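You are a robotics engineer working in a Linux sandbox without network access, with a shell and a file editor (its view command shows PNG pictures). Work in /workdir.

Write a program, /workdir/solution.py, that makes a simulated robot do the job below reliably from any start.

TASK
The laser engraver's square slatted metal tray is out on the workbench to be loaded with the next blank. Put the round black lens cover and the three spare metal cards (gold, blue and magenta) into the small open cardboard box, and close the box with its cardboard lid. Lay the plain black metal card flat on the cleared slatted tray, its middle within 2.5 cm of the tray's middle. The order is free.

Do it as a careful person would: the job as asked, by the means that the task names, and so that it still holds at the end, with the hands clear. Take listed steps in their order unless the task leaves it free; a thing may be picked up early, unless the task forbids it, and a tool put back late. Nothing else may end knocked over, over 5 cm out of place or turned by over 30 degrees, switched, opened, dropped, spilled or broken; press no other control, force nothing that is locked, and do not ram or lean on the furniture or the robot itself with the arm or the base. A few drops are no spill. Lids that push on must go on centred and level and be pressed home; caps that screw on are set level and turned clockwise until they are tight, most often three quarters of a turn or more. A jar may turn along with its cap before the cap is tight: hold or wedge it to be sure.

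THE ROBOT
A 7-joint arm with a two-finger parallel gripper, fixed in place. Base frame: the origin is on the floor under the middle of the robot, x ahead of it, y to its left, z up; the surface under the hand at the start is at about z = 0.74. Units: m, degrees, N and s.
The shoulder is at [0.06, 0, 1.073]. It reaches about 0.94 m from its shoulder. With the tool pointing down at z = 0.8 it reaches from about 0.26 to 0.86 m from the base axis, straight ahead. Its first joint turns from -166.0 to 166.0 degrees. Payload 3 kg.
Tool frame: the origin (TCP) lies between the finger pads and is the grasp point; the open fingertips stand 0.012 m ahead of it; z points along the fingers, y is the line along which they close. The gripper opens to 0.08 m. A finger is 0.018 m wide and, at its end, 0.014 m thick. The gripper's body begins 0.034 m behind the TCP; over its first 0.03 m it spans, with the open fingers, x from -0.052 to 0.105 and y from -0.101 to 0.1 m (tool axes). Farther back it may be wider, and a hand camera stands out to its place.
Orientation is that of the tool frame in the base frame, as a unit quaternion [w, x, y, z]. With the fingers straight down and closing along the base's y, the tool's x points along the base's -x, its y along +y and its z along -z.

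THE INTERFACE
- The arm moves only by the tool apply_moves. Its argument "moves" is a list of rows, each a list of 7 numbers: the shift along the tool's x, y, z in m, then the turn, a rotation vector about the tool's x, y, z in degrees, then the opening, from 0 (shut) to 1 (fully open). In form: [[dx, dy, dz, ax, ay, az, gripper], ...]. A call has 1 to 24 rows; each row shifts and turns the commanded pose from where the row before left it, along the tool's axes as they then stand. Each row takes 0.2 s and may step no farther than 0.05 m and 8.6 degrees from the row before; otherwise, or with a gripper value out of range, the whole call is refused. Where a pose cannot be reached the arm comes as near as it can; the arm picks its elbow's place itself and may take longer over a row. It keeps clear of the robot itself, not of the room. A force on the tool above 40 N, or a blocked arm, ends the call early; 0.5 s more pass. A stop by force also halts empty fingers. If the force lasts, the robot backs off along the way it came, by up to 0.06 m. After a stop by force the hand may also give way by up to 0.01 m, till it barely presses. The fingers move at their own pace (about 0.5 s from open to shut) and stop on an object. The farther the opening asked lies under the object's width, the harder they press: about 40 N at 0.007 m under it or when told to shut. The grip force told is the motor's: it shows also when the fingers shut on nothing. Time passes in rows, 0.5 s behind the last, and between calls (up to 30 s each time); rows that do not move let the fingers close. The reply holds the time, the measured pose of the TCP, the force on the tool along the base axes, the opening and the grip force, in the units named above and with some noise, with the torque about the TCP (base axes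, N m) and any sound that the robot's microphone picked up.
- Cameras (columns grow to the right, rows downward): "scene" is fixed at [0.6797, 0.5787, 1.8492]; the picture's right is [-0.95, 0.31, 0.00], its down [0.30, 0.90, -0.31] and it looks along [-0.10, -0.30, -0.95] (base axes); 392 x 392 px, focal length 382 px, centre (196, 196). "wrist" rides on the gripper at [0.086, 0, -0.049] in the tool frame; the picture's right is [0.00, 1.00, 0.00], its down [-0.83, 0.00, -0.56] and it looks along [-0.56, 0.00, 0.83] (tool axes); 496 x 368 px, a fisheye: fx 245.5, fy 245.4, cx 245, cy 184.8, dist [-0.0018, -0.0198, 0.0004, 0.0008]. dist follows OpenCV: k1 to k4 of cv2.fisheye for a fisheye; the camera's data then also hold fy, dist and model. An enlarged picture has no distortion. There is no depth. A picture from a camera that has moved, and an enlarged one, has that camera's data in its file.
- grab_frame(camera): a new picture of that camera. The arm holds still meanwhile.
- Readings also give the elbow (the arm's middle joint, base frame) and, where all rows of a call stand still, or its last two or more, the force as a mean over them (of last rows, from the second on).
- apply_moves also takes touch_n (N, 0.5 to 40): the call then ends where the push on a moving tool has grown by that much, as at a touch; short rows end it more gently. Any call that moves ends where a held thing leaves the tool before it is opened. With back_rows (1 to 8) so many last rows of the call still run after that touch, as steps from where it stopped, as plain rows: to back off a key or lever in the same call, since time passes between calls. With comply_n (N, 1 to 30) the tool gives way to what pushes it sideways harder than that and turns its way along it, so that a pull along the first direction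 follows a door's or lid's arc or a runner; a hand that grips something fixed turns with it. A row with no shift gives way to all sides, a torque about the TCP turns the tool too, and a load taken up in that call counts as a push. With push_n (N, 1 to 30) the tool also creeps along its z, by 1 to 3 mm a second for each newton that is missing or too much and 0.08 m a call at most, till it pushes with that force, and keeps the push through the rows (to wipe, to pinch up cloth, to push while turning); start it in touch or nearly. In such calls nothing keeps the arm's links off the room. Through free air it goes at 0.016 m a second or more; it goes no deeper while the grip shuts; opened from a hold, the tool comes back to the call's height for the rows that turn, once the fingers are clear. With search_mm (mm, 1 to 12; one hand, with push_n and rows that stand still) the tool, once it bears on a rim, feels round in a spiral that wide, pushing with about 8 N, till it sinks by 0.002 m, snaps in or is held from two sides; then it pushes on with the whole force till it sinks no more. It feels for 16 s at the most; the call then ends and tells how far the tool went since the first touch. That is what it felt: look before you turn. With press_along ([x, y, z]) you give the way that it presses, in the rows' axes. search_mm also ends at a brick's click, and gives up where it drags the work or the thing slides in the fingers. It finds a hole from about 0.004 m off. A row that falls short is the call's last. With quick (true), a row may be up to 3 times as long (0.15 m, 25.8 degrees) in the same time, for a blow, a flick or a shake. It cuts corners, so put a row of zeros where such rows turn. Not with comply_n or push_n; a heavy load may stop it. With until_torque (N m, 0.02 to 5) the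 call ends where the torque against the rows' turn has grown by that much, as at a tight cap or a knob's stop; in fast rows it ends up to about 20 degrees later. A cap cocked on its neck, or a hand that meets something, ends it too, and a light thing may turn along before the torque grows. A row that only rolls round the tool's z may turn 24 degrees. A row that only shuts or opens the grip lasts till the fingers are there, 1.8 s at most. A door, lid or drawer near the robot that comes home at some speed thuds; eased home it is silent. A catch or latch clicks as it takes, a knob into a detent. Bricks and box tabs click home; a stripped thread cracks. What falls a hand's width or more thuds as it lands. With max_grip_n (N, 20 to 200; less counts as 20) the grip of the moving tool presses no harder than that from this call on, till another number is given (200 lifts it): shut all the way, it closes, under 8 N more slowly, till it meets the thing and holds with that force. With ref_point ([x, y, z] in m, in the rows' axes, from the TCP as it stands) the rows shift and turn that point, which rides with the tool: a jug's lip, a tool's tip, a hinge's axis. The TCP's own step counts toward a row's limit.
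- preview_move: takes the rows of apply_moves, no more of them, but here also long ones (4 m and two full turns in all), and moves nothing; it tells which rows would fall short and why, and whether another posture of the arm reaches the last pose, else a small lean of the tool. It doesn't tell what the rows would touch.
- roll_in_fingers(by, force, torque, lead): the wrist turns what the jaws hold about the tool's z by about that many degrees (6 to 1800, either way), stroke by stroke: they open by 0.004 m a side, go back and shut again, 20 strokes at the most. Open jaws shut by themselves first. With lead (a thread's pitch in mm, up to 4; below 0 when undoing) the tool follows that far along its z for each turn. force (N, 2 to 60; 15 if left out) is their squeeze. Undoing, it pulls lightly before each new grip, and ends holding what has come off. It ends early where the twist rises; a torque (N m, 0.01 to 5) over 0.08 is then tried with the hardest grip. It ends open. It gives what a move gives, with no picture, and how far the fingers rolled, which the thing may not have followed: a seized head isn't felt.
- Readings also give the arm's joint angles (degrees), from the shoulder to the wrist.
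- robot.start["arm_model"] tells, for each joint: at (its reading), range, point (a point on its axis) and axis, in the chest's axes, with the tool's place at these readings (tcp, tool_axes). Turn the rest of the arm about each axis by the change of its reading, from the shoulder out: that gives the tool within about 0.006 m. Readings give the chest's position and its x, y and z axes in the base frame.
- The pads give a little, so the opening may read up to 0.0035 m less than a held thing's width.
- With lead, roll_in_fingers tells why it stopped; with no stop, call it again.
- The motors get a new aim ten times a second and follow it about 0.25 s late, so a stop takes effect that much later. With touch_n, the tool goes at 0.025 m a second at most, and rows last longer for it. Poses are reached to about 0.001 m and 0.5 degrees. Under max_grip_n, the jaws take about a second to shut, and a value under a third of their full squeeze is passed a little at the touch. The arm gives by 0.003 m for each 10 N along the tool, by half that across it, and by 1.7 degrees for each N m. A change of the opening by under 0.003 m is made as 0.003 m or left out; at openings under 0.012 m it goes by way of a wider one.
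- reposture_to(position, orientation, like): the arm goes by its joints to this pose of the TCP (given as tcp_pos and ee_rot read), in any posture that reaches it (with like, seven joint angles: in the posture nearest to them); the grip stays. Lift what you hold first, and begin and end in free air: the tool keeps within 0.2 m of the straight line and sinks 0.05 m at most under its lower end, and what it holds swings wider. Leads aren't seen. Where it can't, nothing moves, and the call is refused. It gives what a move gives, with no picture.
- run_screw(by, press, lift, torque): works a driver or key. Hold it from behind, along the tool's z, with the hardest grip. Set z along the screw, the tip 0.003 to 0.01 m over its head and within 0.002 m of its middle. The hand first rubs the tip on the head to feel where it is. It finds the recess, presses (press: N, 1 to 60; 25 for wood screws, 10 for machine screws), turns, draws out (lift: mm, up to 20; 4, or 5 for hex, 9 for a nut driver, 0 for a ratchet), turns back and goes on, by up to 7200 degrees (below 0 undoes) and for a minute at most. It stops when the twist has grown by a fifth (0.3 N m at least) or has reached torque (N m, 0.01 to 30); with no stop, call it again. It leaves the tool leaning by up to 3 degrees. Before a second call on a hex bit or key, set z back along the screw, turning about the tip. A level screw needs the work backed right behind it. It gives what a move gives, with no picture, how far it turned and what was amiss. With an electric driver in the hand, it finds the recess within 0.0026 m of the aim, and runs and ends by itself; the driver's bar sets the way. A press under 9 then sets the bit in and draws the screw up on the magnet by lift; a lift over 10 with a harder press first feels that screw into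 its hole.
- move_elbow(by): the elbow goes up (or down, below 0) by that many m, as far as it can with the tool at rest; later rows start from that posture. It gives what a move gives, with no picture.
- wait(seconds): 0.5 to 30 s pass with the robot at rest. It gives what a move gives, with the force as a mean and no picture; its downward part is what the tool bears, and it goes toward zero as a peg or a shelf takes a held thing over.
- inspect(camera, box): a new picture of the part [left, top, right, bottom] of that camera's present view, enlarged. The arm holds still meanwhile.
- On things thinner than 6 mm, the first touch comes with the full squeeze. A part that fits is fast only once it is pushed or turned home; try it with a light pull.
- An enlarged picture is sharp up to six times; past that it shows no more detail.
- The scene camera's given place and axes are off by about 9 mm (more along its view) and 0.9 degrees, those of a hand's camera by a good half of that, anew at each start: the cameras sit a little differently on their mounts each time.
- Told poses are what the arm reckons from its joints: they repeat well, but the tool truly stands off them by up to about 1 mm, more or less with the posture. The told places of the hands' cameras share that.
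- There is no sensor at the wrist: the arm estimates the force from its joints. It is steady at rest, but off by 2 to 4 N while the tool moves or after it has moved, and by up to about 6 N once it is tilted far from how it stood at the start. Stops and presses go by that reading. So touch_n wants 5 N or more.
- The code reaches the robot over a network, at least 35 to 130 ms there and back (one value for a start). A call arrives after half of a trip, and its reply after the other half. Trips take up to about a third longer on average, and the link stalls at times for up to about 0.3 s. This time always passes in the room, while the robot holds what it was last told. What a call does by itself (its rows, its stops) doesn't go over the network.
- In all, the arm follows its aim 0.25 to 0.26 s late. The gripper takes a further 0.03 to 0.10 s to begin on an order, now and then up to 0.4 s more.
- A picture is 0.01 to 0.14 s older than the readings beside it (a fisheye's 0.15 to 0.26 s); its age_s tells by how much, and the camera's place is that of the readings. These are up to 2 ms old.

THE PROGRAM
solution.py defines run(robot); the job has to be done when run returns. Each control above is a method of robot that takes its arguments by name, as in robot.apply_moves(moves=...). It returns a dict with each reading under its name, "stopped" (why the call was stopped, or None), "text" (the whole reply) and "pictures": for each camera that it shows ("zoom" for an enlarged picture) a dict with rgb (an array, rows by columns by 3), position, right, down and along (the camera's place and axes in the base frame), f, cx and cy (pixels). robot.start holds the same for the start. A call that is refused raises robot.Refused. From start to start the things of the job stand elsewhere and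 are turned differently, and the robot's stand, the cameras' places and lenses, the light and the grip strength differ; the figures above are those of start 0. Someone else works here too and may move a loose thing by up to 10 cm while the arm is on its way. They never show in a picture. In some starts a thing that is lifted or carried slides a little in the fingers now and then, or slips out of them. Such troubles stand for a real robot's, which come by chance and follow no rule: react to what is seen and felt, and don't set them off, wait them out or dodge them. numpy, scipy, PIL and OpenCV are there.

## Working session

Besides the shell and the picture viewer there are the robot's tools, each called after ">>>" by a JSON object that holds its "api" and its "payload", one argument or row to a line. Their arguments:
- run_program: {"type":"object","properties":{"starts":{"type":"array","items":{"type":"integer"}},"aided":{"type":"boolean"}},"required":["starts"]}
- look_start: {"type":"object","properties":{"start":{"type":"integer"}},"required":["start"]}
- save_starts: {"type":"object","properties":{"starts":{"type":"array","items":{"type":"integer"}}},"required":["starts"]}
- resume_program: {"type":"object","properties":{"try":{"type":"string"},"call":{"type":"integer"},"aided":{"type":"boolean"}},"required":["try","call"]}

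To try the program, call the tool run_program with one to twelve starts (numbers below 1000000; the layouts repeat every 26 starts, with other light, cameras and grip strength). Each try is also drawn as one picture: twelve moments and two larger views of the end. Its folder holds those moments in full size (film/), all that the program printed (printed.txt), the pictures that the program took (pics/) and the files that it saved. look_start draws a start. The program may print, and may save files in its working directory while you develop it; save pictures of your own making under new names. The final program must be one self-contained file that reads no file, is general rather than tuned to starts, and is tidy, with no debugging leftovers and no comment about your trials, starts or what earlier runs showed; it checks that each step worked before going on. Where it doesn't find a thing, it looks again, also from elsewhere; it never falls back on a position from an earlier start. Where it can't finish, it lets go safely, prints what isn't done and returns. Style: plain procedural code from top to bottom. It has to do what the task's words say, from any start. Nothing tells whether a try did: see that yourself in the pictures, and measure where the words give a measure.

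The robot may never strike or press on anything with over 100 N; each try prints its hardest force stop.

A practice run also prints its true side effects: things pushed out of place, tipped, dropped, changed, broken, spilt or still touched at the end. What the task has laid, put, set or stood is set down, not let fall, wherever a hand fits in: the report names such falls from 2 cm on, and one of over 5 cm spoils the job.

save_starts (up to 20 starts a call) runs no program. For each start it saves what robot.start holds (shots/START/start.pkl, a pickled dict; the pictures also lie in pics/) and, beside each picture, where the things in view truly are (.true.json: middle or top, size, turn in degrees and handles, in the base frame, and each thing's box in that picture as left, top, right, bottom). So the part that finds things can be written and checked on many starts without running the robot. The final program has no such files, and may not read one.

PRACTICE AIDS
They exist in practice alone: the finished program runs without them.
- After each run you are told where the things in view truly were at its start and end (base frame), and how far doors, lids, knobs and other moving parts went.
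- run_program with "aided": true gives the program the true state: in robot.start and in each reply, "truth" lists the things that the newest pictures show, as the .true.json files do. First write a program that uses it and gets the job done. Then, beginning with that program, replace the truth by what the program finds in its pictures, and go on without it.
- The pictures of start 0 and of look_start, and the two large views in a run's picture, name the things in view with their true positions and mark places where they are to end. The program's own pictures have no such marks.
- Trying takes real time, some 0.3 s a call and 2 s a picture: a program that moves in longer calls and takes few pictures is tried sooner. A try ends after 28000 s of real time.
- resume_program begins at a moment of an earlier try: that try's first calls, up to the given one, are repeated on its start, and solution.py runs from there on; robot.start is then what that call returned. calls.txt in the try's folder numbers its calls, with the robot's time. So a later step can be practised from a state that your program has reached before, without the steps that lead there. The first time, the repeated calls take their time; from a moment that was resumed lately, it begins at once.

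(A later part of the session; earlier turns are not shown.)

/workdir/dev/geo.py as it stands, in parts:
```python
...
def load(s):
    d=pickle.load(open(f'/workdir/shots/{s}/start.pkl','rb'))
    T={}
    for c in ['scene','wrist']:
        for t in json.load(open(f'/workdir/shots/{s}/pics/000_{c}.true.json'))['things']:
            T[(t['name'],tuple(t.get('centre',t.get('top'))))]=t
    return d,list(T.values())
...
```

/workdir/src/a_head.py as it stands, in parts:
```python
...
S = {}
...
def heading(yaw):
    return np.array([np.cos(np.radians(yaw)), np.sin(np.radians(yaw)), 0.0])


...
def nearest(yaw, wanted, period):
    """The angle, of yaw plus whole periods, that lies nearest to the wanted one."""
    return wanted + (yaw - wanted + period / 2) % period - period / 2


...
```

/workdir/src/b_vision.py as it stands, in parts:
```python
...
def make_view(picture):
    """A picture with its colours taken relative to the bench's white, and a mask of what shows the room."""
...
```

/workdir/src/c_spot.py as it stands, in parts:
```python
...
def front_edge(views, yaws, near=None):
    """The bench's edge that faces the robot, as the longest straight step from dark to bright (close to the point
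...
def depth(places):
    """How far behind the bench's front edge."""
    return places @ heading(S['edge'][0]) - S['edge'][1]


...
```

>>> {"api": "run_program", "payload": {
  "starts": [3,6,8,9,10,13,15,17,19,20,23,18],
  "aided": true
}}

```text
start 3: the program ran to its end; ended at 343 s after 231 calls; force stops 0; side effects: none; picture: runs/028_start3/film.png
truly, at the start (base frame, m): black lens cover middle [0.375, 0.516, 0.759], turned -45.0 degrees; small mailing box middle [0.631, 0.504, 0.757], turned -22.0 degrees; metal card middle [0.015, 0.841, 0.74], turned -65.0 degrees; metal card middle [0.563, 0.272, 0.74], turned -35.0 degrees; metal card middle [0.649, 0.217, 0.74], turned -117.0 degrees; mailing box lid middle [0.764, 0.302, 0.748], turned -45.0 degrees; metal card middle [0.218, 0.75, 0.74], turned -45.0 degrees; slatted laser bed top [0.375, 0.516, 0.755], turned -44.0 degrees; slatted aluminium tray middle [0.375, 0.516, 0.747], turned -45.0 degrees; grey spacer middle [0.497, 0.687, 0.748], turned -45.0 degrees
truly, at the end (base frame, m): small mailing box middle [0.637, 0.503, 0.757], turned -23.0 degrees; mailing box lid middle [0.637, 0.503, 0.771], turned -23.0 degrees; metal card middle [0.372, 0.511, 0.755], turned -46.0 degrees; slatted laser bed top [0.373, 0.518, 0.755], turned -45.0 degrees; slatted aluminium tray middle [0.373, 0.518, 0.747], turned -45.0 degrees
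truly, parts that move: amber laser shield slides from 0 (shut) to 165 (open) mm: 165 at the start, 165 to 165 on the way, 165 at the end; laser stop button slides from 0 (shut) to 5 (open) mm: 0 at the start, 0 to 0 on the way, 0 at the end
Done.

start 6: the program ran to its end; ended at 293 s after 199 calls; force stops 0; side effects: none; picture: runs/028_start6/film.png
truly, at the start (base frame, m): black lens cover middle [0.304, 0.516, 0.759], turned -45.0 degrees; small mailing box middle [0.643, 0.532, 0.757], turned -59.0 degrees; metal card middle [0.227, 0.621, 0.74], turned -163.0 degrees; metal card middle [0.363, 0.392, 0.74], turned -116.0 degrees; metal card middle [0.511, 0.424, 0.74], turned -119.0 degrees; mailing box lid middle [0.587, 0.255, 0.748], turned 17.0 degrees; metal card middle [0.291, 0.706, 0.74], turned -45.0 degrees; slatted laser bed top [0.304, 0.516, 0.755], turned -44.0 degrees; slatted aluminium tray middle [0.304, 0.516, 0.747], turned -45.0 degrees
truly, at the end (base frame, m): small mailing box middle [0.647, 0.528, 0.757], turned -59.0 degrees; mailing box lid middle [0.647, 0.528, 0.771], turned 31.0 degrees; metal card middle [0.304, 0.509, 0.755], turned -46.0 degrees; slatted laser bed top [0.304, 0.516, 0.755], turned -44.0 degrees; slatted aluminium tray middle [0.304, 0.516, 0.747], turned -45.0 degrees
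truly, parts that move: amber laser shield slides from 0 (shut) to 165 (open) mm: 165 at the start, 165 to 165 on the way, 165 at the end; laser power switch turns from -12 (shut) to 12 (open) degrees: 12 at the start, 12 to 12 on the way, 12 at the end; laser stop button slides from 0 (shut) to 5 (open) mm: 0 at the start, 0 to 0 on the way, 0 at the end; material dial turns from -50 (shut) to 50 (open) degrees: -50 at the start, -50 to -50 on the way, -50 at the end
Done.

start 8: the program ran to its end; ended at 322 s after 214 calls; force stops 0; side effects: none; picture: runs/028_start8/film.png
truly, at the start (base frame, m): black lens cover middle [0.339, 0.41, 0.759], turned -45.0 degrees; small mailing box middle [0.634, 0.442, 0.757], turned 140.0 degrees; metal card middle [0.082, 0.792, 0.74], turned 62.0 degrees; metal card middle [0.448, 0.274, 0.74], turned 111.0 degrees; metal card middle [0.485, 0.16, 0.74], turned 73.0 degrees; mailing box lid middle [0.652, 0.214, 0.748], turned -146.0 degrees; metal card middle [0.143, 0.701, 0.74], turned -45.0 degrees; slatted laser bed top [0.339, 0.41, 0.755], turned -44.0 degrees; slatted aluminium tray middle [0.339, 0.41, 0.747], turned -45.0 degrees; grey spacer middle [0.462, 0.581, 0.748], turned -45.0 degrees
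truly, at the end (base frame, m): small mailing box middle [0.638, 0.443, 0.757], turned 140.0 degrees; mailing box lid middle [0.638, 0.444, 0.771], turned -130.0 degrees; metal card middle [0.334, 0.409, 0.755], turned -44.0 degrees; slatted laser bed top [0.339, 0.41, 0.755], turned -44.0 degrees; slatted aluminium tray middle [0.339, 0.41, 0.747], turned -45.0 degrees; grey spacer middle [0.462, 0.581, 0.748], turned -45.0 degrees
truly, parts that move: amber laser shield slides from 0 (shut) to 165 (open) mm: 165 at the start, 165 to 165 on the way, 165 at the end; laser power switch turns from -12 (shut) to 12 (open) degrees: 12 at the start, 12 to 12 on the way, 12 at the end; laser stop button slides from 0 (shut) to 5 (open) mm: 0 at the start, 0 to 0 on the way, 0 at the end; material dial turns from -50 (shut) to 50 (open) degrees: -50 at the start, -50 to -50 on the way, -50 at the end
Done.

start 9: the program ran to its end; ended at 530 s after 373 calls; force stops 2, the hardest at 40 N; side effects: none; picture: runs/028_start9/film.png
truly, at the start (base frame, m): black lens cover middle [0.339, 0.339, 0.759], turned -45.0 degrees; small mailing box middle [0.701, 0.38, 0.757], turned -30.0 degrees; metal card middle [0.086, 0.571, 0.74], turned -5.0 degrees; metal card middle [0.495, 0.214, 0.74], turned 155.0 degrees; metal card middle [0.462, 0.095, 0.74], turned -153.0 degrees; mailing box lid middle [0.668, 0.046, 0.748], turned -111.0 degrees; metal card middle [0.256, 0.447, 0.74], turned -45.0 degrees; slatted laser bed top [0.339, 0.339, 0.755], turned -44.0 degrees; slatted aluminium tray middle [0.339, 0.339, 0.747], turned -45.0 degrees; grey spacer middle [0.462, 0.51, 0.748], turned -45.0 degrees; grey spacer middle [0.504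, 0.552, 0.748], turned -45.0 degrees
truly, at the end (base frame, m): small mailing box middle [0.7, 0.383, 0.757], turned -30.0 degrees; mailing box lid middle [0.7, 0.384, 0.771], turned -120.0 degrees; metal card middle [0.331, 0.34, 0.755], turned -44.0 degrees; slatted laser bed top [0.34, 0.342, 0.755], turned -45.0 degrees; slatted aluminium tray middle [0.34, 0.342, 0.747], turned -45.0 degrees; grey spacer middle [0.462, 0.51, 0.748], turned -45.0 degrees
truly, parts that move: amber laser shield slides from 0 (shut) to 165 (open) mm: 165 at the start, 165 to 165 on the way, 165 at the end; laser stop button slides from 0 (shut) to 5 (open) mm: 0 at the start, 0 to 0 on the way, 0 at the end; material dial turns from -50 (shut) to 50 (open) degrees: -50 at the start, -50 to -50 on the way, -50 at the end
Trying again: the arm stopped in row 3: the held thing left the tool; the commanded pose is now the measured one
Trying again: the arm stopped in row 18: the held thing left the tool; the commanded pose is now the measured one
Trying again: the arm stopped in row 5: the held thing left the tool; the commanded pose is now the measured one
Trying again: the arm stopped in row 6: the held thing left the tool; the commanded pose is now the measured one
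Trying again: the arm stopped in row 4: the held thing left the tool; the commanded pose is now the measured one
Done.

start 10: the program ran to its end; ended at 460 s after 308 calls; force stops 1, the hardest at 40 N; side effects: none; picture: runs/028_start10/film.png
truly, at the start (base frame, m): black lens cover middle [0.339, 0.481, 0.759], turned -45.0 degrees; small mailing box middle [0.636, 0.469, 0.757], turned 110.0 degrees; metal card middle [0.246, 0.625, 0.74], turned 102.0 degrees; metal card middle [0.53, 0.26, 0.74], turned 105.0 degrees; metal card middle [0.578, 0.141, 0.74], turned 165.0 degrees; mailing box lid middle [0.729, 0.24, 0.748], turned -21.0 degrees; metal card middle [0.0, 0.717, 0.74], turned -45.0 degrees; slatted laser bed top [0.339, 0.481, 0.755], turned -44.0 degrees; slatted aluminium tray middle [0.339, 0.481, 0.747], turned -45.0 degrees
truly, at the end (base frame, m): small mailing box middle [0.631, 0.469, 0.757], turned 110.0 degrees; mailing box lid middle [0.631, 0.468, 0.771], turned 20.0 degrees; metal card middle [0.336, 0.48, 0.755], turned -44.0 degrees; slatted laser bed top [0.339, 0.481, 0.755], turned -44.0 degrees; slatted aluminium tray middle [0.339, 0.481, 0.747], turned -45.0 degrees
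truly, parts that move: amber laser shield slides from 0 (shut) to 165 (open) mm: 165 at the start, 165 to 165 on the way, 165 at the end; laser stop button slides from 0 (shut) to 5 (open) mm: 0 at the start, 0 to 0 on the way, 0 at the end
Trying again: the arm stopped in row 6: the held thing left the tool; the commanded pose is now the measured one
Trying again: the blue card does not go down into the box
Trying again: the arm stopped in row 4: the held thing left the tool; the commanded pose is now the measured one
Trying again: the arm stopped in row 11: the held thing left the tool; the commanded pose is now the measured one
Done.

start 13: the program ran to its end; ended at 364 s after 240 calls; force stops 0; side effects: none; picture: runs/028_start13/film.png
truly, at the start (base frame, m): black lens cover middle [0.339, 0.552, 0.759], turned -45.0 degrees; small mailing box middle [0.649, 0.525, 0.757], turned 101.0 degrees; metal card middle [0.275, 0.74, 0.74], turned -177.0 degrees; metal card middle [0.402, 0.351, 0.74], turned -123.0 degrees; metal card middle [0.708, 0.349, 0.74], turned -145.0 degrees; mailing box lid middle [0.621, 0.246, 0.748], turned 44.0 degrees; metal card middle [0.193, 0.603, 0.74], turned -45.0 degrees; slatted laser bed top [0.339, 0.552, 0.755], turned -44.0 degrees; slatted aluminium tray middle [0.339, 0.552, 0.747], turned -45.0 degrees
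truly, at the end (base frame, m): small mailing box middle [0.647, 0.525, 0.757], turned 102.0 degrees; mailing box lid middle [0.646, 0.526, 0.771], turned 102.0 degrees; metal card middle [0.337, 0.548, 0.755], turned -46.0 degrees; slatted laser bed top [0.339, 0.552, 0.755], turned -44.0 degrees; slatted aluminium tray middle [0.339, 0.552, 0.747], turned -45.0 degrees
truly, parts that move: amber laser shield slides from 0 (shut) to 165 (open) mm: 165 at the start, 165 to 165 on the way, 165 at the end; laser power switch turns from -12 (shut) to 12 (open) degrees: 12 at the start, 12 to 12 on the way, 12 at the end; laser stop button slides from 0 (shut) to 5 (open) mm: 0 at the start, 0 to 0 on the way, 0 at the end
Done.

start 15: the program ran to its end; ended at 402 s after 279 calls; force stops 0; side effects: none; picture: runs/028_start15/film.png
truly, at the start (base frame, m): black lens cover middle [0.269, 0.481, 0.759], turned -45.0 degrees; small mailing box middle [0.541, 0.452, 0.757], turned -128.0 degrees; metal card middle [0.118, 0.815, 0.74], turned -95.0 degrees; metal card middle [0.32, 0.308, 0.74], turned -136.0 degrees; metal card middle [0.476, 0.25, 0.74], turned 146.0 degrees; mailing box lid middle [0.661, 0.255, 0.748], turned -62.0 degrees; metal card middle [0.098, 0.525, 0.74], turned -45.0 degrees; slatted laser bed top [0.269, 0.481, 0.755], turned -44.0 degrees; slatted aluminium tray middle [0.269, 0.481, 0.747], turned -45.0 degrees; grey spacer middle [0.392, 0.651, 0.748], turned -45.0 degrees; grey spacer middle [0.433, 0.693, 0.748], turned -45.0 degrees
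truly, at the end (base frame, m): small mailing box middle [0.548, 0.451, 0.757], turned -128.0 degrees; mailing box lid middle [0.548, 0.452, 0.771], turned -38.0 degrees; metal card middle [0.265, 0.48, 0.755], turned -44.0 degrees; slatted laser bed top [0.268, 0.481, 0.755], turned -44.0 degrees; slatted aluminium tray middle [0.268, 0.481, 0.747], turned -45.0 degrees
truly, parts that move: amber laser shield slides from 0 (shut) to 165 (open) mm: 165 at the start, 165 to 165 on the way, 165 at the end
Trying again: the arm stopped in row 3: the held thing left the tool; the commanded pose is now the measured one
Trying again: the arm stopped in row 7: the held thing left the tool; the commanded pose is now the measured one
Trying again: the arm stopped in row 3: the held thing left the tool; the commanded pose is now the measured one
Done.

start 17: the program ran to its end; ended at 363 s after 247 calls; force stops 0; side effects: none; picture: runs/028_start17/film.png
truly, at the start (base frame, m): black lens cover middle [0.41, 0.552, 0.759], turned -45.0 degrees; small mailing box middle [0.803, 0.389, 0.757], turned 39.0 degrees; metal card middle [0.063, 0.776, 0.74], turned 123.0 degrees; metal card middle [0.465, 0.451, 0.74], turned -35.0 degrees; metal card middle [0.6, 0.323, 0.74], turned 108.0 degrees; mailing box lid middle [0.679, 0.203, 0.748], turned 139.0 degrees; metal card middle [0.33, 0.629, 0.74], turned -45.0 degrees; slatted laser bed top [0.41, 0.552, 0.755], turned -44.0 degrees; slatted aluminium tray middle [0.41, 0.552, 0.747], turned -45.0 degrees
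truly, at the end (base frame, m): small mailing box middle [0.803, 0.384, 0.757], turned 39.0 degrees; mailing box lid middle [0.803, 0.385, 0.771], turned 129.0 degrees; metal card middle [0.405, 0.551, 0.755], turned -44.0 degrees; slatted laser bed top [0.41, 0.552, 0.755], turned -44.0 degrees; slatted aluminium tray middle [0.41, 0.552, 0.747], turned -45.0 degrees
truly, parts that move: amber laser shield slides from 0 (shut) to 165 (open) mm: 165 at the start, 165 to 165 on the way, 165 at the end
Done.

start 19: the program ran to its end; ended at 409 s after 277 calls; force stops 0; side effects: none; picture: runs/028_start19/film.png
truly, at the start (base frame, m): black lens cover middle [0.304, 0.516, 0.759], turned -45.0 degrees; small mailing box middle [0.635, 0.584, 0.757], turned -114.0 degrees; metal card middle [0.147, 0.656, 0.74], turned 55.0 degrees; metal card middle [0.409, 0.449, 0.74], turned -132.0 degrees; metal card middle [0.552, 0.161, 0.74], turned 151.0 degrees; mailing box lid middle [0.704, 0.313, 0.748], turned -49.0 degrees; metal card middle [0.211, 0.614, 0.74], turned -45.0 degrees; slatted laser bed top [0.304, 0.516, 0.755], turned -44.0 degrees; slatted aluminium tray middle [0.304, 0.516, 0.747], turned -45.0 degrees; grey spacer middle [0.427, 0.687, 0.748], turned -45.0 degrees
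truly, at the end (base frame, m): small mailing box middle [0.637, 0.58, 0.757], turned -115.0 degrees; mailing box lid middle [0.638, 0.58, 0.771], turned -25.0 degrees; metal card middle [0.305, 0.51, 0.755], turned -46.0 degrees; slatted laser bed top [0.304, 0.516, 0.755], turned -44.0 degrees; slatted aluminium tray middle [0.304, 0.516, 0.747], turned -45.0 degrees
truly, parts that move: amber laser shield slides from 0 (shut) to 165 (open) mm: 165 at the start, 165 to 165 on the way, 165 at the end; material dial turns from -50 (shut) to 50 (open) degrees: -50 at the start, -50 to -50 on the way, -50 at the end; laser power switch turns from -12 (shut) to 12 (open) degrees: 12 at the start, 12 to 12 on the way, 12 at the end; laser stop button slides from 0 (shut) to 5 (open) mm: 0 at the start, 0 to 0 on the way, 0 at the end
Done.

start 20: the program ran to its end; ended at 355 s after 244 calls; force stops 0; side effects: none; picture: runs/028_start20/film.png
truly, at the start (base frame, m): black lens cover middle [0.304, 0.587, 0.759], turned -45.0 degrees; small mailing box middle [0.664, 0.555, 0.757], turned -140.0 degrees; metal card middle [0.238, 0.702, 0.74], turned 70.0 degrees; metal card middle [0.424, 0.423, 0.74], turned -141.0 degrees; metal card middle [0.467, 0.354, 0.74], turned -45.0 degrees; mailing box lid middle [0.612, 0.341, 0.748], turned -40.0 degrees; metal card middle [0.306, 0.76, 0.74], turned -45.0 degrees; slatted laser bed top [0.304, 0.587, 0.755], turned -44.0 degrees; slatted aluminium tray middle [0.304, 0.587, 0.747], turned -45.0 degrees
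truly, at the end (base frame, m): small mailing box middle [0.667, 0.551, 0.757], turned -140.0 degrees; mailing box lid middle [0.668, 0.552, 0.771], turned -50.0 degrees; metal card middle [0.302, 0.585, 0.755], turned -46.0 degrees; slatted laser bed top [0.303, 0.588, 0.755], turned -44.0 degrees; slatted aluminium tray middle [0.303, 0.588, 0.747], turned -45.0 degrees
truly, parts that move: amber laser shield slides from 0 (shut) to 165 (open) mm: 165 at the start, 165 to 165 on the way, 165 at the end; material dial turns from -50 (shut) to 50 (open) degrees: -50 at the start, -50 to -50 on the way, -50 at the end; laser stop button slides from 0 (shut) to 5 (open) mm: 0 at the start, 0 to 0 on the way, 0 at the end
Done.

start 23: the program ran to its end; ended at 382 s after 265 calls; force stops 0; side effects: none; picture: runs/028_start23/film.png
truly, at the start (base frame, m): black lens cover middle [0.375, 0.516, 0.759], turned -45.0 degrees; small mailing box middle [0.653, 0.512, 0.757], turned 119.0 degrees; metal card middle [0.074, 0.742, 0.74], turned -67.0 degrees; metal card middle [0.591, 0.236, 0.74], turned 47.0 degrees; metal card middle [0.512, 0.316, 0.74], turned -60.0 degrees; mailing box lid middle [0.701, 0.297, 0.748], turned 42.0 degrees; metal card middle [0.297, 0.635, 0.74], turned -45.0 degrees; slatted laser bed top [0.375, 0.516, 0.755], turned -44.0 degrees; slatted aluminium tray middle [0.375, 0.516, 0.747], turned -45.0 degrees
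truly, at the end (base frame, m): small mailing box middle [0.663, 0.514, 0.757], turned 119.0 degrees; mailing box lid middle [0.664, 0.514, 0.771], turned 29.0 degrees; metal card middle [0.372, 0.514, 0.755], turned -44.0 degrees; slatted laser bed top [0.375, 0.517, 0.755], turned -44.0 degrees; slatted aluminium tray middle [0.375, 0.517, 0.747], turned -45.0 degrees
truly, parts that move: amber laser shield slides from 0 (shut) to 165 (open) mm: 165 at the start, 165 to 165 on the way, 165 at the end; material dial turns from -50 (shut) to 50 (open) degrees: -50 at the start, -50 to -50 on the way, -50 at the end
Trying again: the cover does not go down into the box
Done.

start 18: the program ran to its end; ended at 461 s after 310 calls; force stops 0; side effects: none; picture: runs/028_start18/film.png
truly, at the start (base frame, m): black lens cover middle [0.304, 0.516, 0.759], turned -45.0 degrees; small mailing box middle [0.641, 0.561, 0.757], turned 114.0 degrees; metal card middle [0.234, 0.757, 0.74], turned 19.0 degrees; metal card middle [0.545, 0.407, 0.74], turned -44.0 degrees; metal card middle [0.419, 0.456, 0.74], turned -151.0 degrees; mailing box lid middle [0.67, 0.245, 0.748], turned -128.0 degrees; metal card middle [0.066, 0.654, 0.74], turned -45.0 degrees; slatted laser bed top [0.304, 0.516, 0.755], turned -44.0 degrees
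truly, at the end (base frame, m): black lens cover middle [0.676, 0.475, 0.75], turned -87.0 degrees; small mailing box middle [0.69, 0.481, 0.757], turned 113.0 degrees; metal card middle [0.677, 0.474, 0.754], turned -68.0 degrees; mailing box lid middle [0.729, 0.497, 0.774], turned -158.0 degrees; metal card middle [0.302, 0.512, 0.755], turned -46.0 degrees; slatted laser bed top [0.304, 0.516, 0.755], turned -44.0 degrees; slatted aluminium tray middle [0.304, 0.516, 0.747], turned -45.0 degrees
truly, parts that move: amber laser shield slides from 0 (shut) to 165 (open) mm: 165 at the start, 165 to 165 on the way, 165 at the end; laser stop button slides from 0 (shut) to 5 (open) mm: 0 at the start, 0 to 0 on the way, 0 at the end; material dial turns from -50 (shut) to 50 (open) degrees: -50 at the start, -50 to -50 on the way, -50 at the end
Trying again: the fingers found no room beside what they were to push
Not done: the box is not closed
```

```bash
cd /workdir && python3 dev/sum.py 028; grep -n "close_box" runs/028_start18/log.txt | head -3; awk '/close_box/{f=1} f' runs/028_start18/log.txt | cut -c1-220
```

```text
3 c-1 sk9 |held f9 l1 z802 y0 t27 |rel f12 l-1 z776 y1 t6 |draw f0 l0 z771 y0 t0 H ['-0.0007'] shoves 1 drags 3 misses 0
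6 c-1 sk45 |held f9 l0 z804 y1 t27 |rel f13 l-0 z776 y1 t6 |draw f1 l-1 z771 y0 t0 H ['-0.0001'] shoves 1 drags 0 misses 0
8 c-1 sk23 |held f9 l-0 z802 y0 t27 |rel f9 l-0 z776 y0 t5 |draw f1 l1 z771 y0 t0 H ['0'] shoves 1 drags 1 misses 0
9 c1 sk-0 |held f10 l0 z801 y0 t27 |rel f11 l1 z776 y-1 t5 |draw f1 l1 z771 y0 t0 H ['-0.0006'] shoves 2 drags 5 misses 0
10 c1 sk-26 |held f9 l-0 z803 y0 t26 |rel f8 l0 z777 y0 t5 |draw f0 l1 z771 y0 t0 H ['-0.0007'] shoves 2 drags 2 misses 0
13 c1 sk-15 |held f10 l0 z802 y0 t27 |rel f9 l0 z776 y1 t5 |draw f1 l-0 z771 y0 t0 H ['-0.0001'] shoves 2 drags 3 misses 0
15 c-1 sk26 |held f10 l0 z803 y0 t27 |rel f11 l0 z776 y0 t5 |draw f1 l1 z771 y0 t0 H ['-0.0001'] shoves 2 drags 2 misses 0
17 c-1 sk20 |held f9 l0 z804 y1 t27 |rel f9 l-0 z777 y-1 t5 |draw f1 l1 z771 y0 t0 H ['-0.0004'] shoves 3 drags 2 misses 0
18 c-1 sk43 |held f22 l3 z794 y-3 t27 |rel f24 l1 z776 y0 t6 |draw f14 l1 z776 y0 t6 |draw f15 l0 z776 y0 t6 |draw f17 l1 z776 y0 t6 |draw f22 l-0 z776 y0 t6 |draw f25 l1 z776 y-1 t6 |draw f35 l1 z775 y0 t7 |draw f42 l0 z774 y0 t7 H ['0.0075', '0.0073', '0.007', '0.0069', '0.0067', '0.0065', '0.006'] shoves 2 drags 2 misses 0
19 c-1 sk14 |held f10 l0 z803 y0 t27 |rel f10 l-1 z776 y0 t5 |draw f0 l-1 z771 y0 t0 H ['-0.0004'] shoves 3 drags 3 misses 1
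20 c-1 sk30 |held f11 l0 z802 y0 t27 |rel f9 l0 z777 y0 t5 |draw f-1 l-1 z771 y1 t0 H ['0.0004'] shoves 3 drags 2 misses 0
23 c-1 sk40 |held f10 l1 z802 y0 t27 |rel f12 l0 z776 y-1 t6 |draw f11 l-0 z776 y-1 t5 |draw f1 l0 z771 y0 t0 H ['0.0066', '0.0001'] shoves 1 drags 2 misses 0
125:231.5  close_box []
157:326.1  close_box []
164:346.9  close_box []
231.5  close_box []
234.6   spot box [0.6962 (683,478,0) 22] 0.27
234.6   fit_standing [box [V] (683,478,0) 22] -> [(689,480,0) 22.45 1]
234.6   ERR box (0,-2) -0.5
236.9   spot lid [0.9309 (669,241,0) 52] 0.23
236.9   fit_standing [lid [V] (669,241,0) 52] -> [(670,243,0) 51.57 1]
236.9   ERR lid (0,-2) -0.4
239.5   front_edge [[V] R (531,104,0)] -> [44.71 0.449]
239.5   plan_lid [(670,243,0) 51.57 (689,480,0) 22.45 3] -> [44.57 -1 42.89 22.45]
239.5   plan_lid [(670,243,0) 51.57 (689,480,0) 22.45 0] -> [41.57 -1 42.89 22.45]
239.5   plan_push [(670,243,0) 51.57 41.57 -1 (670,243,0) (-704,711,0)] -> [231.6 (562,129,0) -10]
239.5   shove [(715,299,0) 231.6 0.745 (616,176,0) -10]
248.5    feel_down [0.745] -> 0.7452
260.7   spot lid [0.8793 (561,130,0) 38] 0.25
260.7   fit_standing [lid [V] (561,130,0) 38] -> [(562,126,0) 40.85 0.6127]
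260.7   ERR lid (-1,-3) -1.2
260.7   plan_lid [(562,126,0) 40.85 (689,480,0) 22.45 3] -> [40.85 -1 42.89 22.45]
260.7   TRUE before pinch_lid [([0.689, 0.482, 0.757], 113.0, 0), ([0.563, 0.129, 0.746], -138.0, 8)]
260.7   pinch_lid [(562,126,0) 40.85 -1 42.89]
274.9    grip 0.0148 19.8
274.9   TRUE after pinch_lid [([0.689, 0.482, 0.757], 113.0, 0), ([0.575, 0.146, 0.748], -142.0, 0)]
274.9   hook_lid [(562,126,0) 40.85 -1 (689,480,0) 22.45]
283.4    fit_standing [box [V] (689,480,0) 22.45] -> [(688,479,0) 22.07 0.9495]
293.1    TRUE before release_lid [([0.687, 0.479, 0.757], 112.0, 0), ([0.706, 0.49, 0.794], -161.0, 27)]
293.1    release_lid [22.07]
301.9    TRUE after release_lid [([0.687, 0.479, 0.757], 112.0, 0), ([0.709, 0.489, 0.776], -158.0, 6)]
301.9   TRUE before draw_lid [([0.687, 0.479, 0.757], 112.0, 0), ([0.709, 0.489, 0.776], -158.0, 6)]
301.9   draw_lid [(683,473,0) 22.07]
315.6   TRUE after draw_lid [([0.687, 0.479, 0.757], 112.0, 0), ([0.7, 0.485, 0.776], -158.0, 6)]
325.1    feel_down [0.771 9] -> 0.7865
326.1   lid_height [(689,476,0)] -> 0.0075
326.1  free_hand []
326.1  close_box []
326.1   TRUE before draw_lid [([0.688, 0.48, 0.757], 112.0, 0), ([0.701, 0.486, 0.776], -158.0, 6)]
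326.1   draw_lid [(689,476,0) 22.07]
337.5   TRUE after draw_lid [([0.687, 0.479, 0.757], 112.0, 0), ([0.701, 0.485, 0.776], -158.0, 6)]
346.0    feel_down [0.771 9] -> 0.7863
346.9   lid_height [(696,478,0)] -> 0.0073
346.9  free_hand []
346.9  close_box []
346.9   TRUE before draw_lid [([0.688, 0.48, 0.757], 112.0, 0), ([0.701, 0.486, 0.776], -158.0, 6)]
346.9   draw_lid [(696,478,0) 22.07]
359.9   TRUE after draw_lid [([0.689, 0.48, 0.757], 112.0, 0), ([0.704, 0.487, 0.776], -158.0, 6)]
367.2    feel_down [0.771 9] -> 0.786
368.0   lid_height [(702,481,0)] -> 0.007
368.0  free_hand []
368.0  close_box []
368.0   TRUE before draw_lid [([0.689, 0.48, 0.757], 112.0, 0), ([0.704, 0.487, 0.776], -158.0, 6)]
368.0   draw_lid [(702,481,0) 22.07]
380.9   TRUE after draw_lid [([0.69, 0.481, 0.757], 112.0, 0), ([0.71, 0.489, 0.776], -158.0, 6)]
388.1    feel_down [0.771 9] -> 0.7859
389.1   lid_height [(709,483,0)] -> 0.0069
389.1  free_hand []
389.1  close_box []
389.1   TRUE before draw_lid [([0.691, 0.481, 0.757], 112.0, 0), ([0.71, 0.49, 0.776], -158.0, 6)]
389.1   draw_lid [(709,483,0) 22.07]
402.1   TRUE after draw_lid [([0.693, 0.482, 0.757], 113.0, 0), ([0.716, 0.492, 0.776], -158.0, 6)]
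411.1    feel_down [0.771 9] -> 0.7857
412.0   lid_height [(715,486,0)] -> 0.0067
412.0  free_hand []
412.0  close_box []
412.0   TRUE before draw_lid [([0.693, 0.482, 0.757], 113.0, 0), ([0.716, 0.493, 0.776], -158.0, 6)]
412.0   draw_lid [(715,486,0) 22.07]
425.0   TRUE after draw_lid [([0.691, 0.481, 0.757], 112.0, 0), ([0.723, 0.495, 0.775], -158.0, 7)]
433.1    feel_down [0.771 9] -> 0.7855
434.3   lid_height [(722,489,0)] -> 0.0065
434.3  free_hand []
434.3  close_box []
434.3   TRUE before draw_lid [([0.691, 0.481, 0.757], 112.0, 0), ([0.723, 0.495, 0.775], -158.0, 7)]
434.3   draw_lid [(722,489,0) 22.07]
448.2   TRUE after draw_lid [([0.69, 0.481, 0.757], 112.0, 0), ([0.729, 0.497, 0.774], -158.0, 7)]
456.4    feel_down [0.771 9] -> 0.785
457.3   lid_height [(728,491,0)] -> 0.006
457.3  free_hand []
461.2  mount (-0,-3,-8,-2,-2,10)
```

View /workdir/runs/028_start18/film.png

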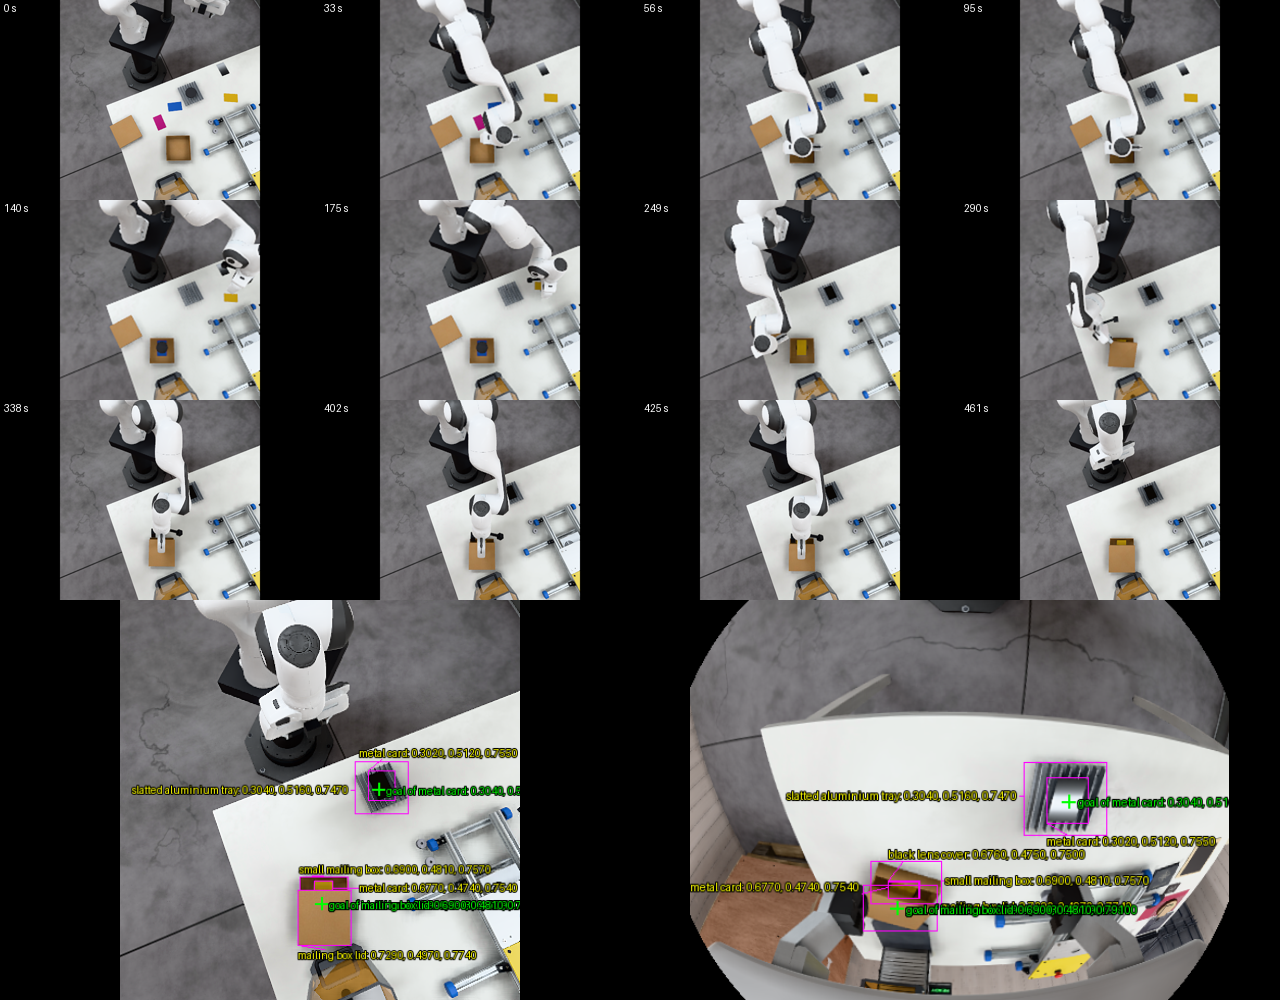

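```bash
cd /workdir && for s in 10 23; do echo == $s; grep -B12 "does not go down" runs/028_start$s/log.txt | cut -c1-200; done; echo; awk '/release_lid/{f=1} f' runs/028_start23/log.txt | cut -c1-200; sed -n 1,3p runs/028_start23/calls.txt | cut -c1-300; ls runs/028_start23; awk '$2>330 && $2<362' runs/028_start23/calls.txt | cut -c1-250 | head -5
```

```text
== 10
 86.8    spot blue card [0.9488 (576,139,0) 74] 0.00
 86.8    ERR blue card (-2,-2) -1.0
 86.8    plan_grasp [blue card (576,139,0) 74 V] -> [(-43,42,0) (533,182,0) 74]
 86.8    drag [(576,139,0) 0.741 (-43,42,0)]
 93.4     feel_down [0.737] -> 0.7405
101.8    spot blue card [0.9539 (542,173,0) 74] 0.00
101.8    ERR blue card (-1,-1) -1.0
101.8    plan_grasp [blue card (542,173,0) 74 V] -> [(0,0,0) (542,173,0) 74]
110.4    feel_down [0.736] -> 0.7399
114.2    grip 0.0536 7.2
120.5   fit_standing [box [V] (636,468,0) 20] -> [(635,468,0) 20.12 1]
123.5   feel_down [0.74] -> 0.7668
123.5  stow RAISED Trouble('the blue card does not go down into the box')
== 23
106.4   pick [cover]
108.8    spot cover [0.7627 (373,516,0) 0] 0.02
108.8    ERR cover (-2,-0) -45.0
108.8    plan_grasp [cover (373,516,0) 0 V] -> [(0,0,0) (373,516,0) 58.72]
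114.2    feel_down [0.751] -> 0.7665
116.7    spot cover [0.7595 (373,516,0) 0] 0.06
116.7    ERR cover (-2,-0) -45.0
116.7    plan_grasp [cover (373,516,0) 0 V] -> [(0,0,0) (373,516,0) 58.72]
123.7    feel_down [0.751] -> 0.7552
125.5    grip 0.066 14.7
131.3   fit_standing [box [V] (654,514,0) 29.13] -> [(655,514,0) 29.23 1]
133.8   feel_down [0.74] -> 0.7756
133.8  stow RAISED Trouble('the cover does not go down into the box')

323.0    TRUE before release_lid [([0.649, 0.504, 0.757], 119.0, 0), ([0.657, 0.51, 0.802], 29.0, 27)]
323.0    release_lid [28.86]
331.7    TRUE after release_lid [([0.649, 0.504, 0.757], 119.0, 0), ([0.659, 0.51, 0.776], 28.0, 6)]
331.7   TRUE before draw_lid [([0.649, 0.504, 0.757], 119.0, 0), ([0.659, 0.51, 0.776], 28.0, 6)]
331.7   draw_lid [(649,506,0) 28.86]
343.0   TRUE after draw_lid [([0.651, 0.506, 0.757], 119.0, 0), ([0.661, 0.511, 0.776], 28.0, 5)]
352.1    feel_down [0.771 9] -> 0.7856
353.1   lid_height [(655,509,0)] -> 0.0066
353.1  free_hand []
353.1  close_box []
353.1   TRUE before draw_lid [([0.652, 0.506, 0.757], 119.0, 0), ([0.661, 0.512, 0.776], 29.0, 5)]
353.1   draw_lid [(655,509,0) 28.86]
368.1   TRUE after draw_lid [([0.662, 0.513, 0.757], 119.0, 0), ([0.663, 0.514, 0.771], 29.0, 0)]
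377.5    feel_down [0.771 9] -> 0.7791
378.4   lid_height [(662,513,0)] -> 0.0001
378.4  free_hand []
378.4  free_hand []
382.0  mount (1,2,-0,2,-12,-1)
1 3.2 s apply_moves
2 3.2 s grab_frame
3 3.3 s grab_frame
calls.txt
film
film.png
log.txt
pics
printed.txt
shots.pkl
solution.py
229 330.3 s apply_moves
230 331.7 s apply_moves
231 331.7 s grab_frame
232 331.8 s grab_frame
233 331.9 s grab_frame
```

```bash
cd /workdir && for s in 9 10 15; do echo == $s; grep "STOP\|pick \[\|grip\|drag \[\|SHORT" runs/028_start$s/log.txt | sed 's/the commanded pose is now the measured one//; s/(the readings are from after the stop)//' | cut -c1-130; done
```

```text
== 9
 26.4   pick [magenta card]
 40.6    grip 0.0534 10.8
 60.3   pick [blue card]
 76.2    grip 0.0534 11.2
 77.2   STOP stopped in row 3: the held thing left the tool;  (450,114,796)
 84.1   pick [blue card]
100.2    grip 0.0534 11.2
121.9   pick [cover]
133.4    grip 0.0656 18.9
153.1   pick [gold card]
164.7     STOP stopped in row 6: the force on the tool passed its limit at 40 N ;  (84,569,752)
168.2    grip 0.0534 10.9
173.2   STOP stopped in row 18: the held thing left the tool;  (386,274,794)
178.9   pick [gold card]
194.4    grip 0.0534 10.0
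197.1   STOP stopped in row 5: the held thing left the tool;  (412,247,796)
202.6   pick [gold card]
205.6    drag [(391,268,0) 0.741 (5,-30,0)]
220.8    drag [(393,240,0) 0.741 (3,-30,0)]
244.8    grip 0.0531 14.1
247.6   STOP stopped in row 6: the held thing left the tool;  (492,171,796)
253.2   pick [gold card]
263.5     STOP stopped in row 7: the force on the tool passed its limit at 40 N ;  (474,177,752)
267.2    grip 0.0534 10.6
284.9   pick [black card]
303.9    grip 0.0534 10.7
306.2   STOP stopped in row 4: the held thing left the tool;  (297,388,778)
323.6   pick [black card]
336.0    drag [(291,402,0) 0.741 (-21,77,0)]
352.0    drag [(287,407,0) 0.741 (-30,-0,0)]
369.6    drag [(269,408,0) 0.741 (-27,14,0)]
400.6    grip 0.0531 13.9
476.4    grip 0.0147 38.0
== 10
 28.5   pick [magenta card]
 42.7    grip 0.0536 6.9
 47.3   STOP stopped in row 6: the held thing left the tool;  (569,403,796)
 52.3   pick [magenta card]
 65.7    grip 0.0536 6.3
 83.9   pick [blue card]
 86.8    drag [(576,139,0) 0.741 (-43,42,0)]
114.2    grip 0.0536 7.2
134.1    STOP stopped in row 7: the force on the tool passed its limit at 40 N ;  (544,172,752)
141.0   pick [blue card]
155.9    grip 0.0536 5.7
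158.4   STOP stopped in row 4: the held thing left the tool;  (522,229,795)
164.3   pick [blue card]
178.9    grip 0.0536 5.4
199.6   pick [cover]
211.6    grip 0.0661 12.4
230.8   pick [gold card]
246.7    grip 0.0536 5.8
250.6   STOP stopped in row 11: the held thing left the tool;  (418,453,796)
256.1   pick [gold card]
272.1    grip 0.0536 5.9
290.8   pick [black card]
306.4    grip 0.0534 8.1
331.2   drag [(728,239,0) 0.756 (-107,-71,0)]
406.0    grip 0.0153 19.8
== 15
 26.6   pick [magenta card]
 29.2    drag [(320,309,0) 0.741 (-3,30,0)]
 54.6    grip 0.0533 10.7
 55.6   STOP stopped in row 3: the held thing left the tool;  (321,334,794)
 62.2   pick [magenta card]
 77.5    grip 0.0533 10.6
 80.5   STOP stopped in row 7: the held thing left the tool;  (354,329,795)
 89.0   pick [magenta card]
103.2    grip 0.0533 10.8
125.3   pick [blue card]
138.7    grip 0.0533 10.6
156.4   pick [cover]
167.8    grip 0.0658 18.9
185.5   pick [gold card]
189.3    drag [(117,799,0) 0.741 (-6,-80,0)]
218.3    grip 0.0533 10.7
239.4   pick [black card]
252.6    grip 0.0533 10.4
253.9   STOP stopped in row 3: the held thing left the tool;  (98,525,777)
260.1   pick [black card]
273.5    grip 0.0533 10.1
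350.5    grip 0.0151 37.6
```

```bash
cd /workdir && cat > dev/t9.py <<'EOF'
import sys,glob,pickle,numpy as np
sys.path.insert(0,'/workdir')
src=''.join(open(f).read() for f in sorted(glob.glob('/workdir/src/*.py'))); exec(src)
for d in sorted(glob.glob('runs/028_*')+glob.glob('runs/023_*')):
    sh=pickle.load(open(d+'/shots.pkl','rb'))
    S['mount']=sh[12]['mount']; S['edge']=sh[12]['edge']
    wide=[make_view(s['cam']) for s in sh[:5] if s['cam'].get('model')=='fisheye']
    y,o=front_edge(wide,S['edge'][0]+90+np.arange(-2,2.1,.25))
    T={t['name']:t for s in sh[:6] for t in s['truth']}
    tr=np.array([t for n,t in T.items() if 'aluminium tray' in n][0]['centre']); lid=[t for n,t in T.items() if 'box lid' in n][0]
    print(d[5:], 'yaw %.2f front %.2f'%(y,S['edge'][0]), 'trayY %.0f'%(1000*(tr@heading(y)-o)), 'lidY %.0f X %.0f'%(1000*(np.array(lid['centre'])@heading(y)-o), 1000*depth(np.array(lid['centre']))), 'true Y %.0f'%(530+1000*(np.array(lid['centre'])-tr)@heading(135)), 'lie %.0f'%nearest(lid['yaw']-45,0,90))
EOF
python3 dev/t9.py; cat dev/t8.py
```

```text
from data import *
G=lib(); S=G['S']; S['wrist room']=.265; h=G['heading']
for s in range(26):
    T,ta=things(s); S['edge']=(ta,T['cover'][0]@h(ta)-.13); S['seen']=dict(T); S['seen']['tray']=(T['cover'][0],ta)
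    box,by=T['box']; by=G['nearest'](by,G['bearing'](box),90)
    if G['radius'](box)>.805: box=box-h(by)*(G['radius'](box)-.795)/np.cos(np.radians(by-G['bearing'](box)))
    S['seen']['box']=(box,by)
    out=[]
    G['find']=lambda n:(*S['seen'][n],None); G['look_at']=lambda *a:None; G['front_edge']=lambda *a:S['edge']
    G['drag']=lambda p,f,w:out.append('D%.0f'%(w@h(ta)*1000))
    G['shove']=lambda w,y,z,e,t:out.append('S%.0f/%.0f/%.0f'%(G['nearest'](y-ta,180,360),np.linalg.norm(e-w)*1000,t))
    try:
        p,w,c,sk,ob=G['bring_lid_to_edge'](box,by)
        print(s,'lie %.0f c %d skew %.0f tau %.0f swing %.0f'%(w-ta,c,sk,w-ta+sk,ob+sk-G['bearing'](box)),'Y %.0f->%.0f X %.0f'%((T['lid'][0]-T['cover'][0])@h(ta+90)*1000+530,(p-T['cover'][0])@h(ta+90)*1000+530,G['depth'](p)*1000),*out)
    except Exception as e: print(s,repr(e),*out)Traceback (most recent call last):
  File "/workdir/dev/t9.py", line 6, in <module>
    S['mount']=sh[12]['mount']; S['edge']=sh[12]['edge']
                                          ~~~~~~^^^^^^^^
KeyError: 'edge'
```

```bash
cd /workdir && sed -i "s/for d in sorted(glob.glob('runs\/028_\*')+glob.glob('runs\/023_\*')):/for d in sorted(glob.glob('runs\/028_*')+glob.glob('runs\/023_*'))[::-1]:/; s/S\['edge'\]=sh\[12\]\['edge'\]/S['edge']=sh[12].get('edge') or front_edge([make_view(s['cam']) for s in sh[:5] if s['cam'].get('model')=='fisheye'],np.arange(30,60,.25))/" dev/t9.py && python3 dev/t9.py
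```

```text
028_start9 yaw 135.27 front 45.27 trayY 512 lidY 72 X 156 true Y 90 lie 24
028_start8 yaw 134.95 front 44.95 trayY 514 lidY 154 X 213 true Y 170 lie -11
028_start6 yaw 135.23 front 44.98 trayY 516 lidY 131 X 147 true Y 145 lie -28
028_start3 yaw 134.68 front 44.93 trayY 514 lidY 89 X 255 true Y 104 lie 0
028_start23 yaw 134.99 front 44.99 trayY 513 lidY 127 X 206 true Y 145 lie -3
028_start20 yaw 135.13 front 44.88 trayY 514 lidY 122 X 174 true Y 138 lie 5
028_start19 yaw 134.99 front 44.99 trayY 514 lidY 88 X 270 true Y 104 lie -4
028_start18 yaw 134.96 front 44.96 trayY 513 lidY 63 X 198 true Y 80 lie 7
028_start17 yaw 134.64 front 45.14 trayY -140 lidY -578 X 75 true Y 93 lie 4
028_start15 yaw 135.26 front 45.01 trayY 513 lidY 75 X 247 true Y 93 lie -17
028_start13 yaw 135.01 front 45.01 trayY 515 lidY 99 X 115 true Y 114 lie -1
028_start10 yaw 134.91 front 45.16 trayY 513 lidY 67 X 235 true Y 84 lie 24
023_start7 yaw 135.50 front 44.75 trayY -63 lidY -199 X 87 true Y 390 lie 22
023_start5 yaw 118.00 front 30.00 trayY 65 lidY -265 X -135 true Y 278 lie 39
023_start4 yaw 142.00 front 50.00 trayY 255 lidY -73 X -80 true Y 169 lie 12
023_start22 yaw 135.25 front 45.00 trayY 513 lidY 100 X 137 true Y 116 lie -32
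023_start21 yaw 135.00 front 45.00 trayY 514 lidY 108 X 134 true Y 124 lie -28
023_start2 yaw 135.25 front 45.25 trayY 512 lidY 89 X 113 true Y 106 lie -27
023_start18 yaw 134.75 front 45.00 trayY 512 lidY 62 X 197 true Y 80 lie 7
023_start16 yaw 135.00 front 44.75 trayY 513 lidY 113 X 252 true Y 130 lie 0
023_start14 yaw 135.00 front 45.00 trayY 515 lidY 56 X 205 true Y 71 lie -4
023_start12 yaw 123.50 front 32.25 trayY 117 lidY -112 X -189 true Y 335 lie 44
023_start1 yaw 135.25 front 45.00 trayY 512 lidY 148 X 269 true Y 167 lie -29
023_start0 yaw 118.00 front 30.00 trayY 282 lidY -71 X -79 true Y 225 lie -19
```

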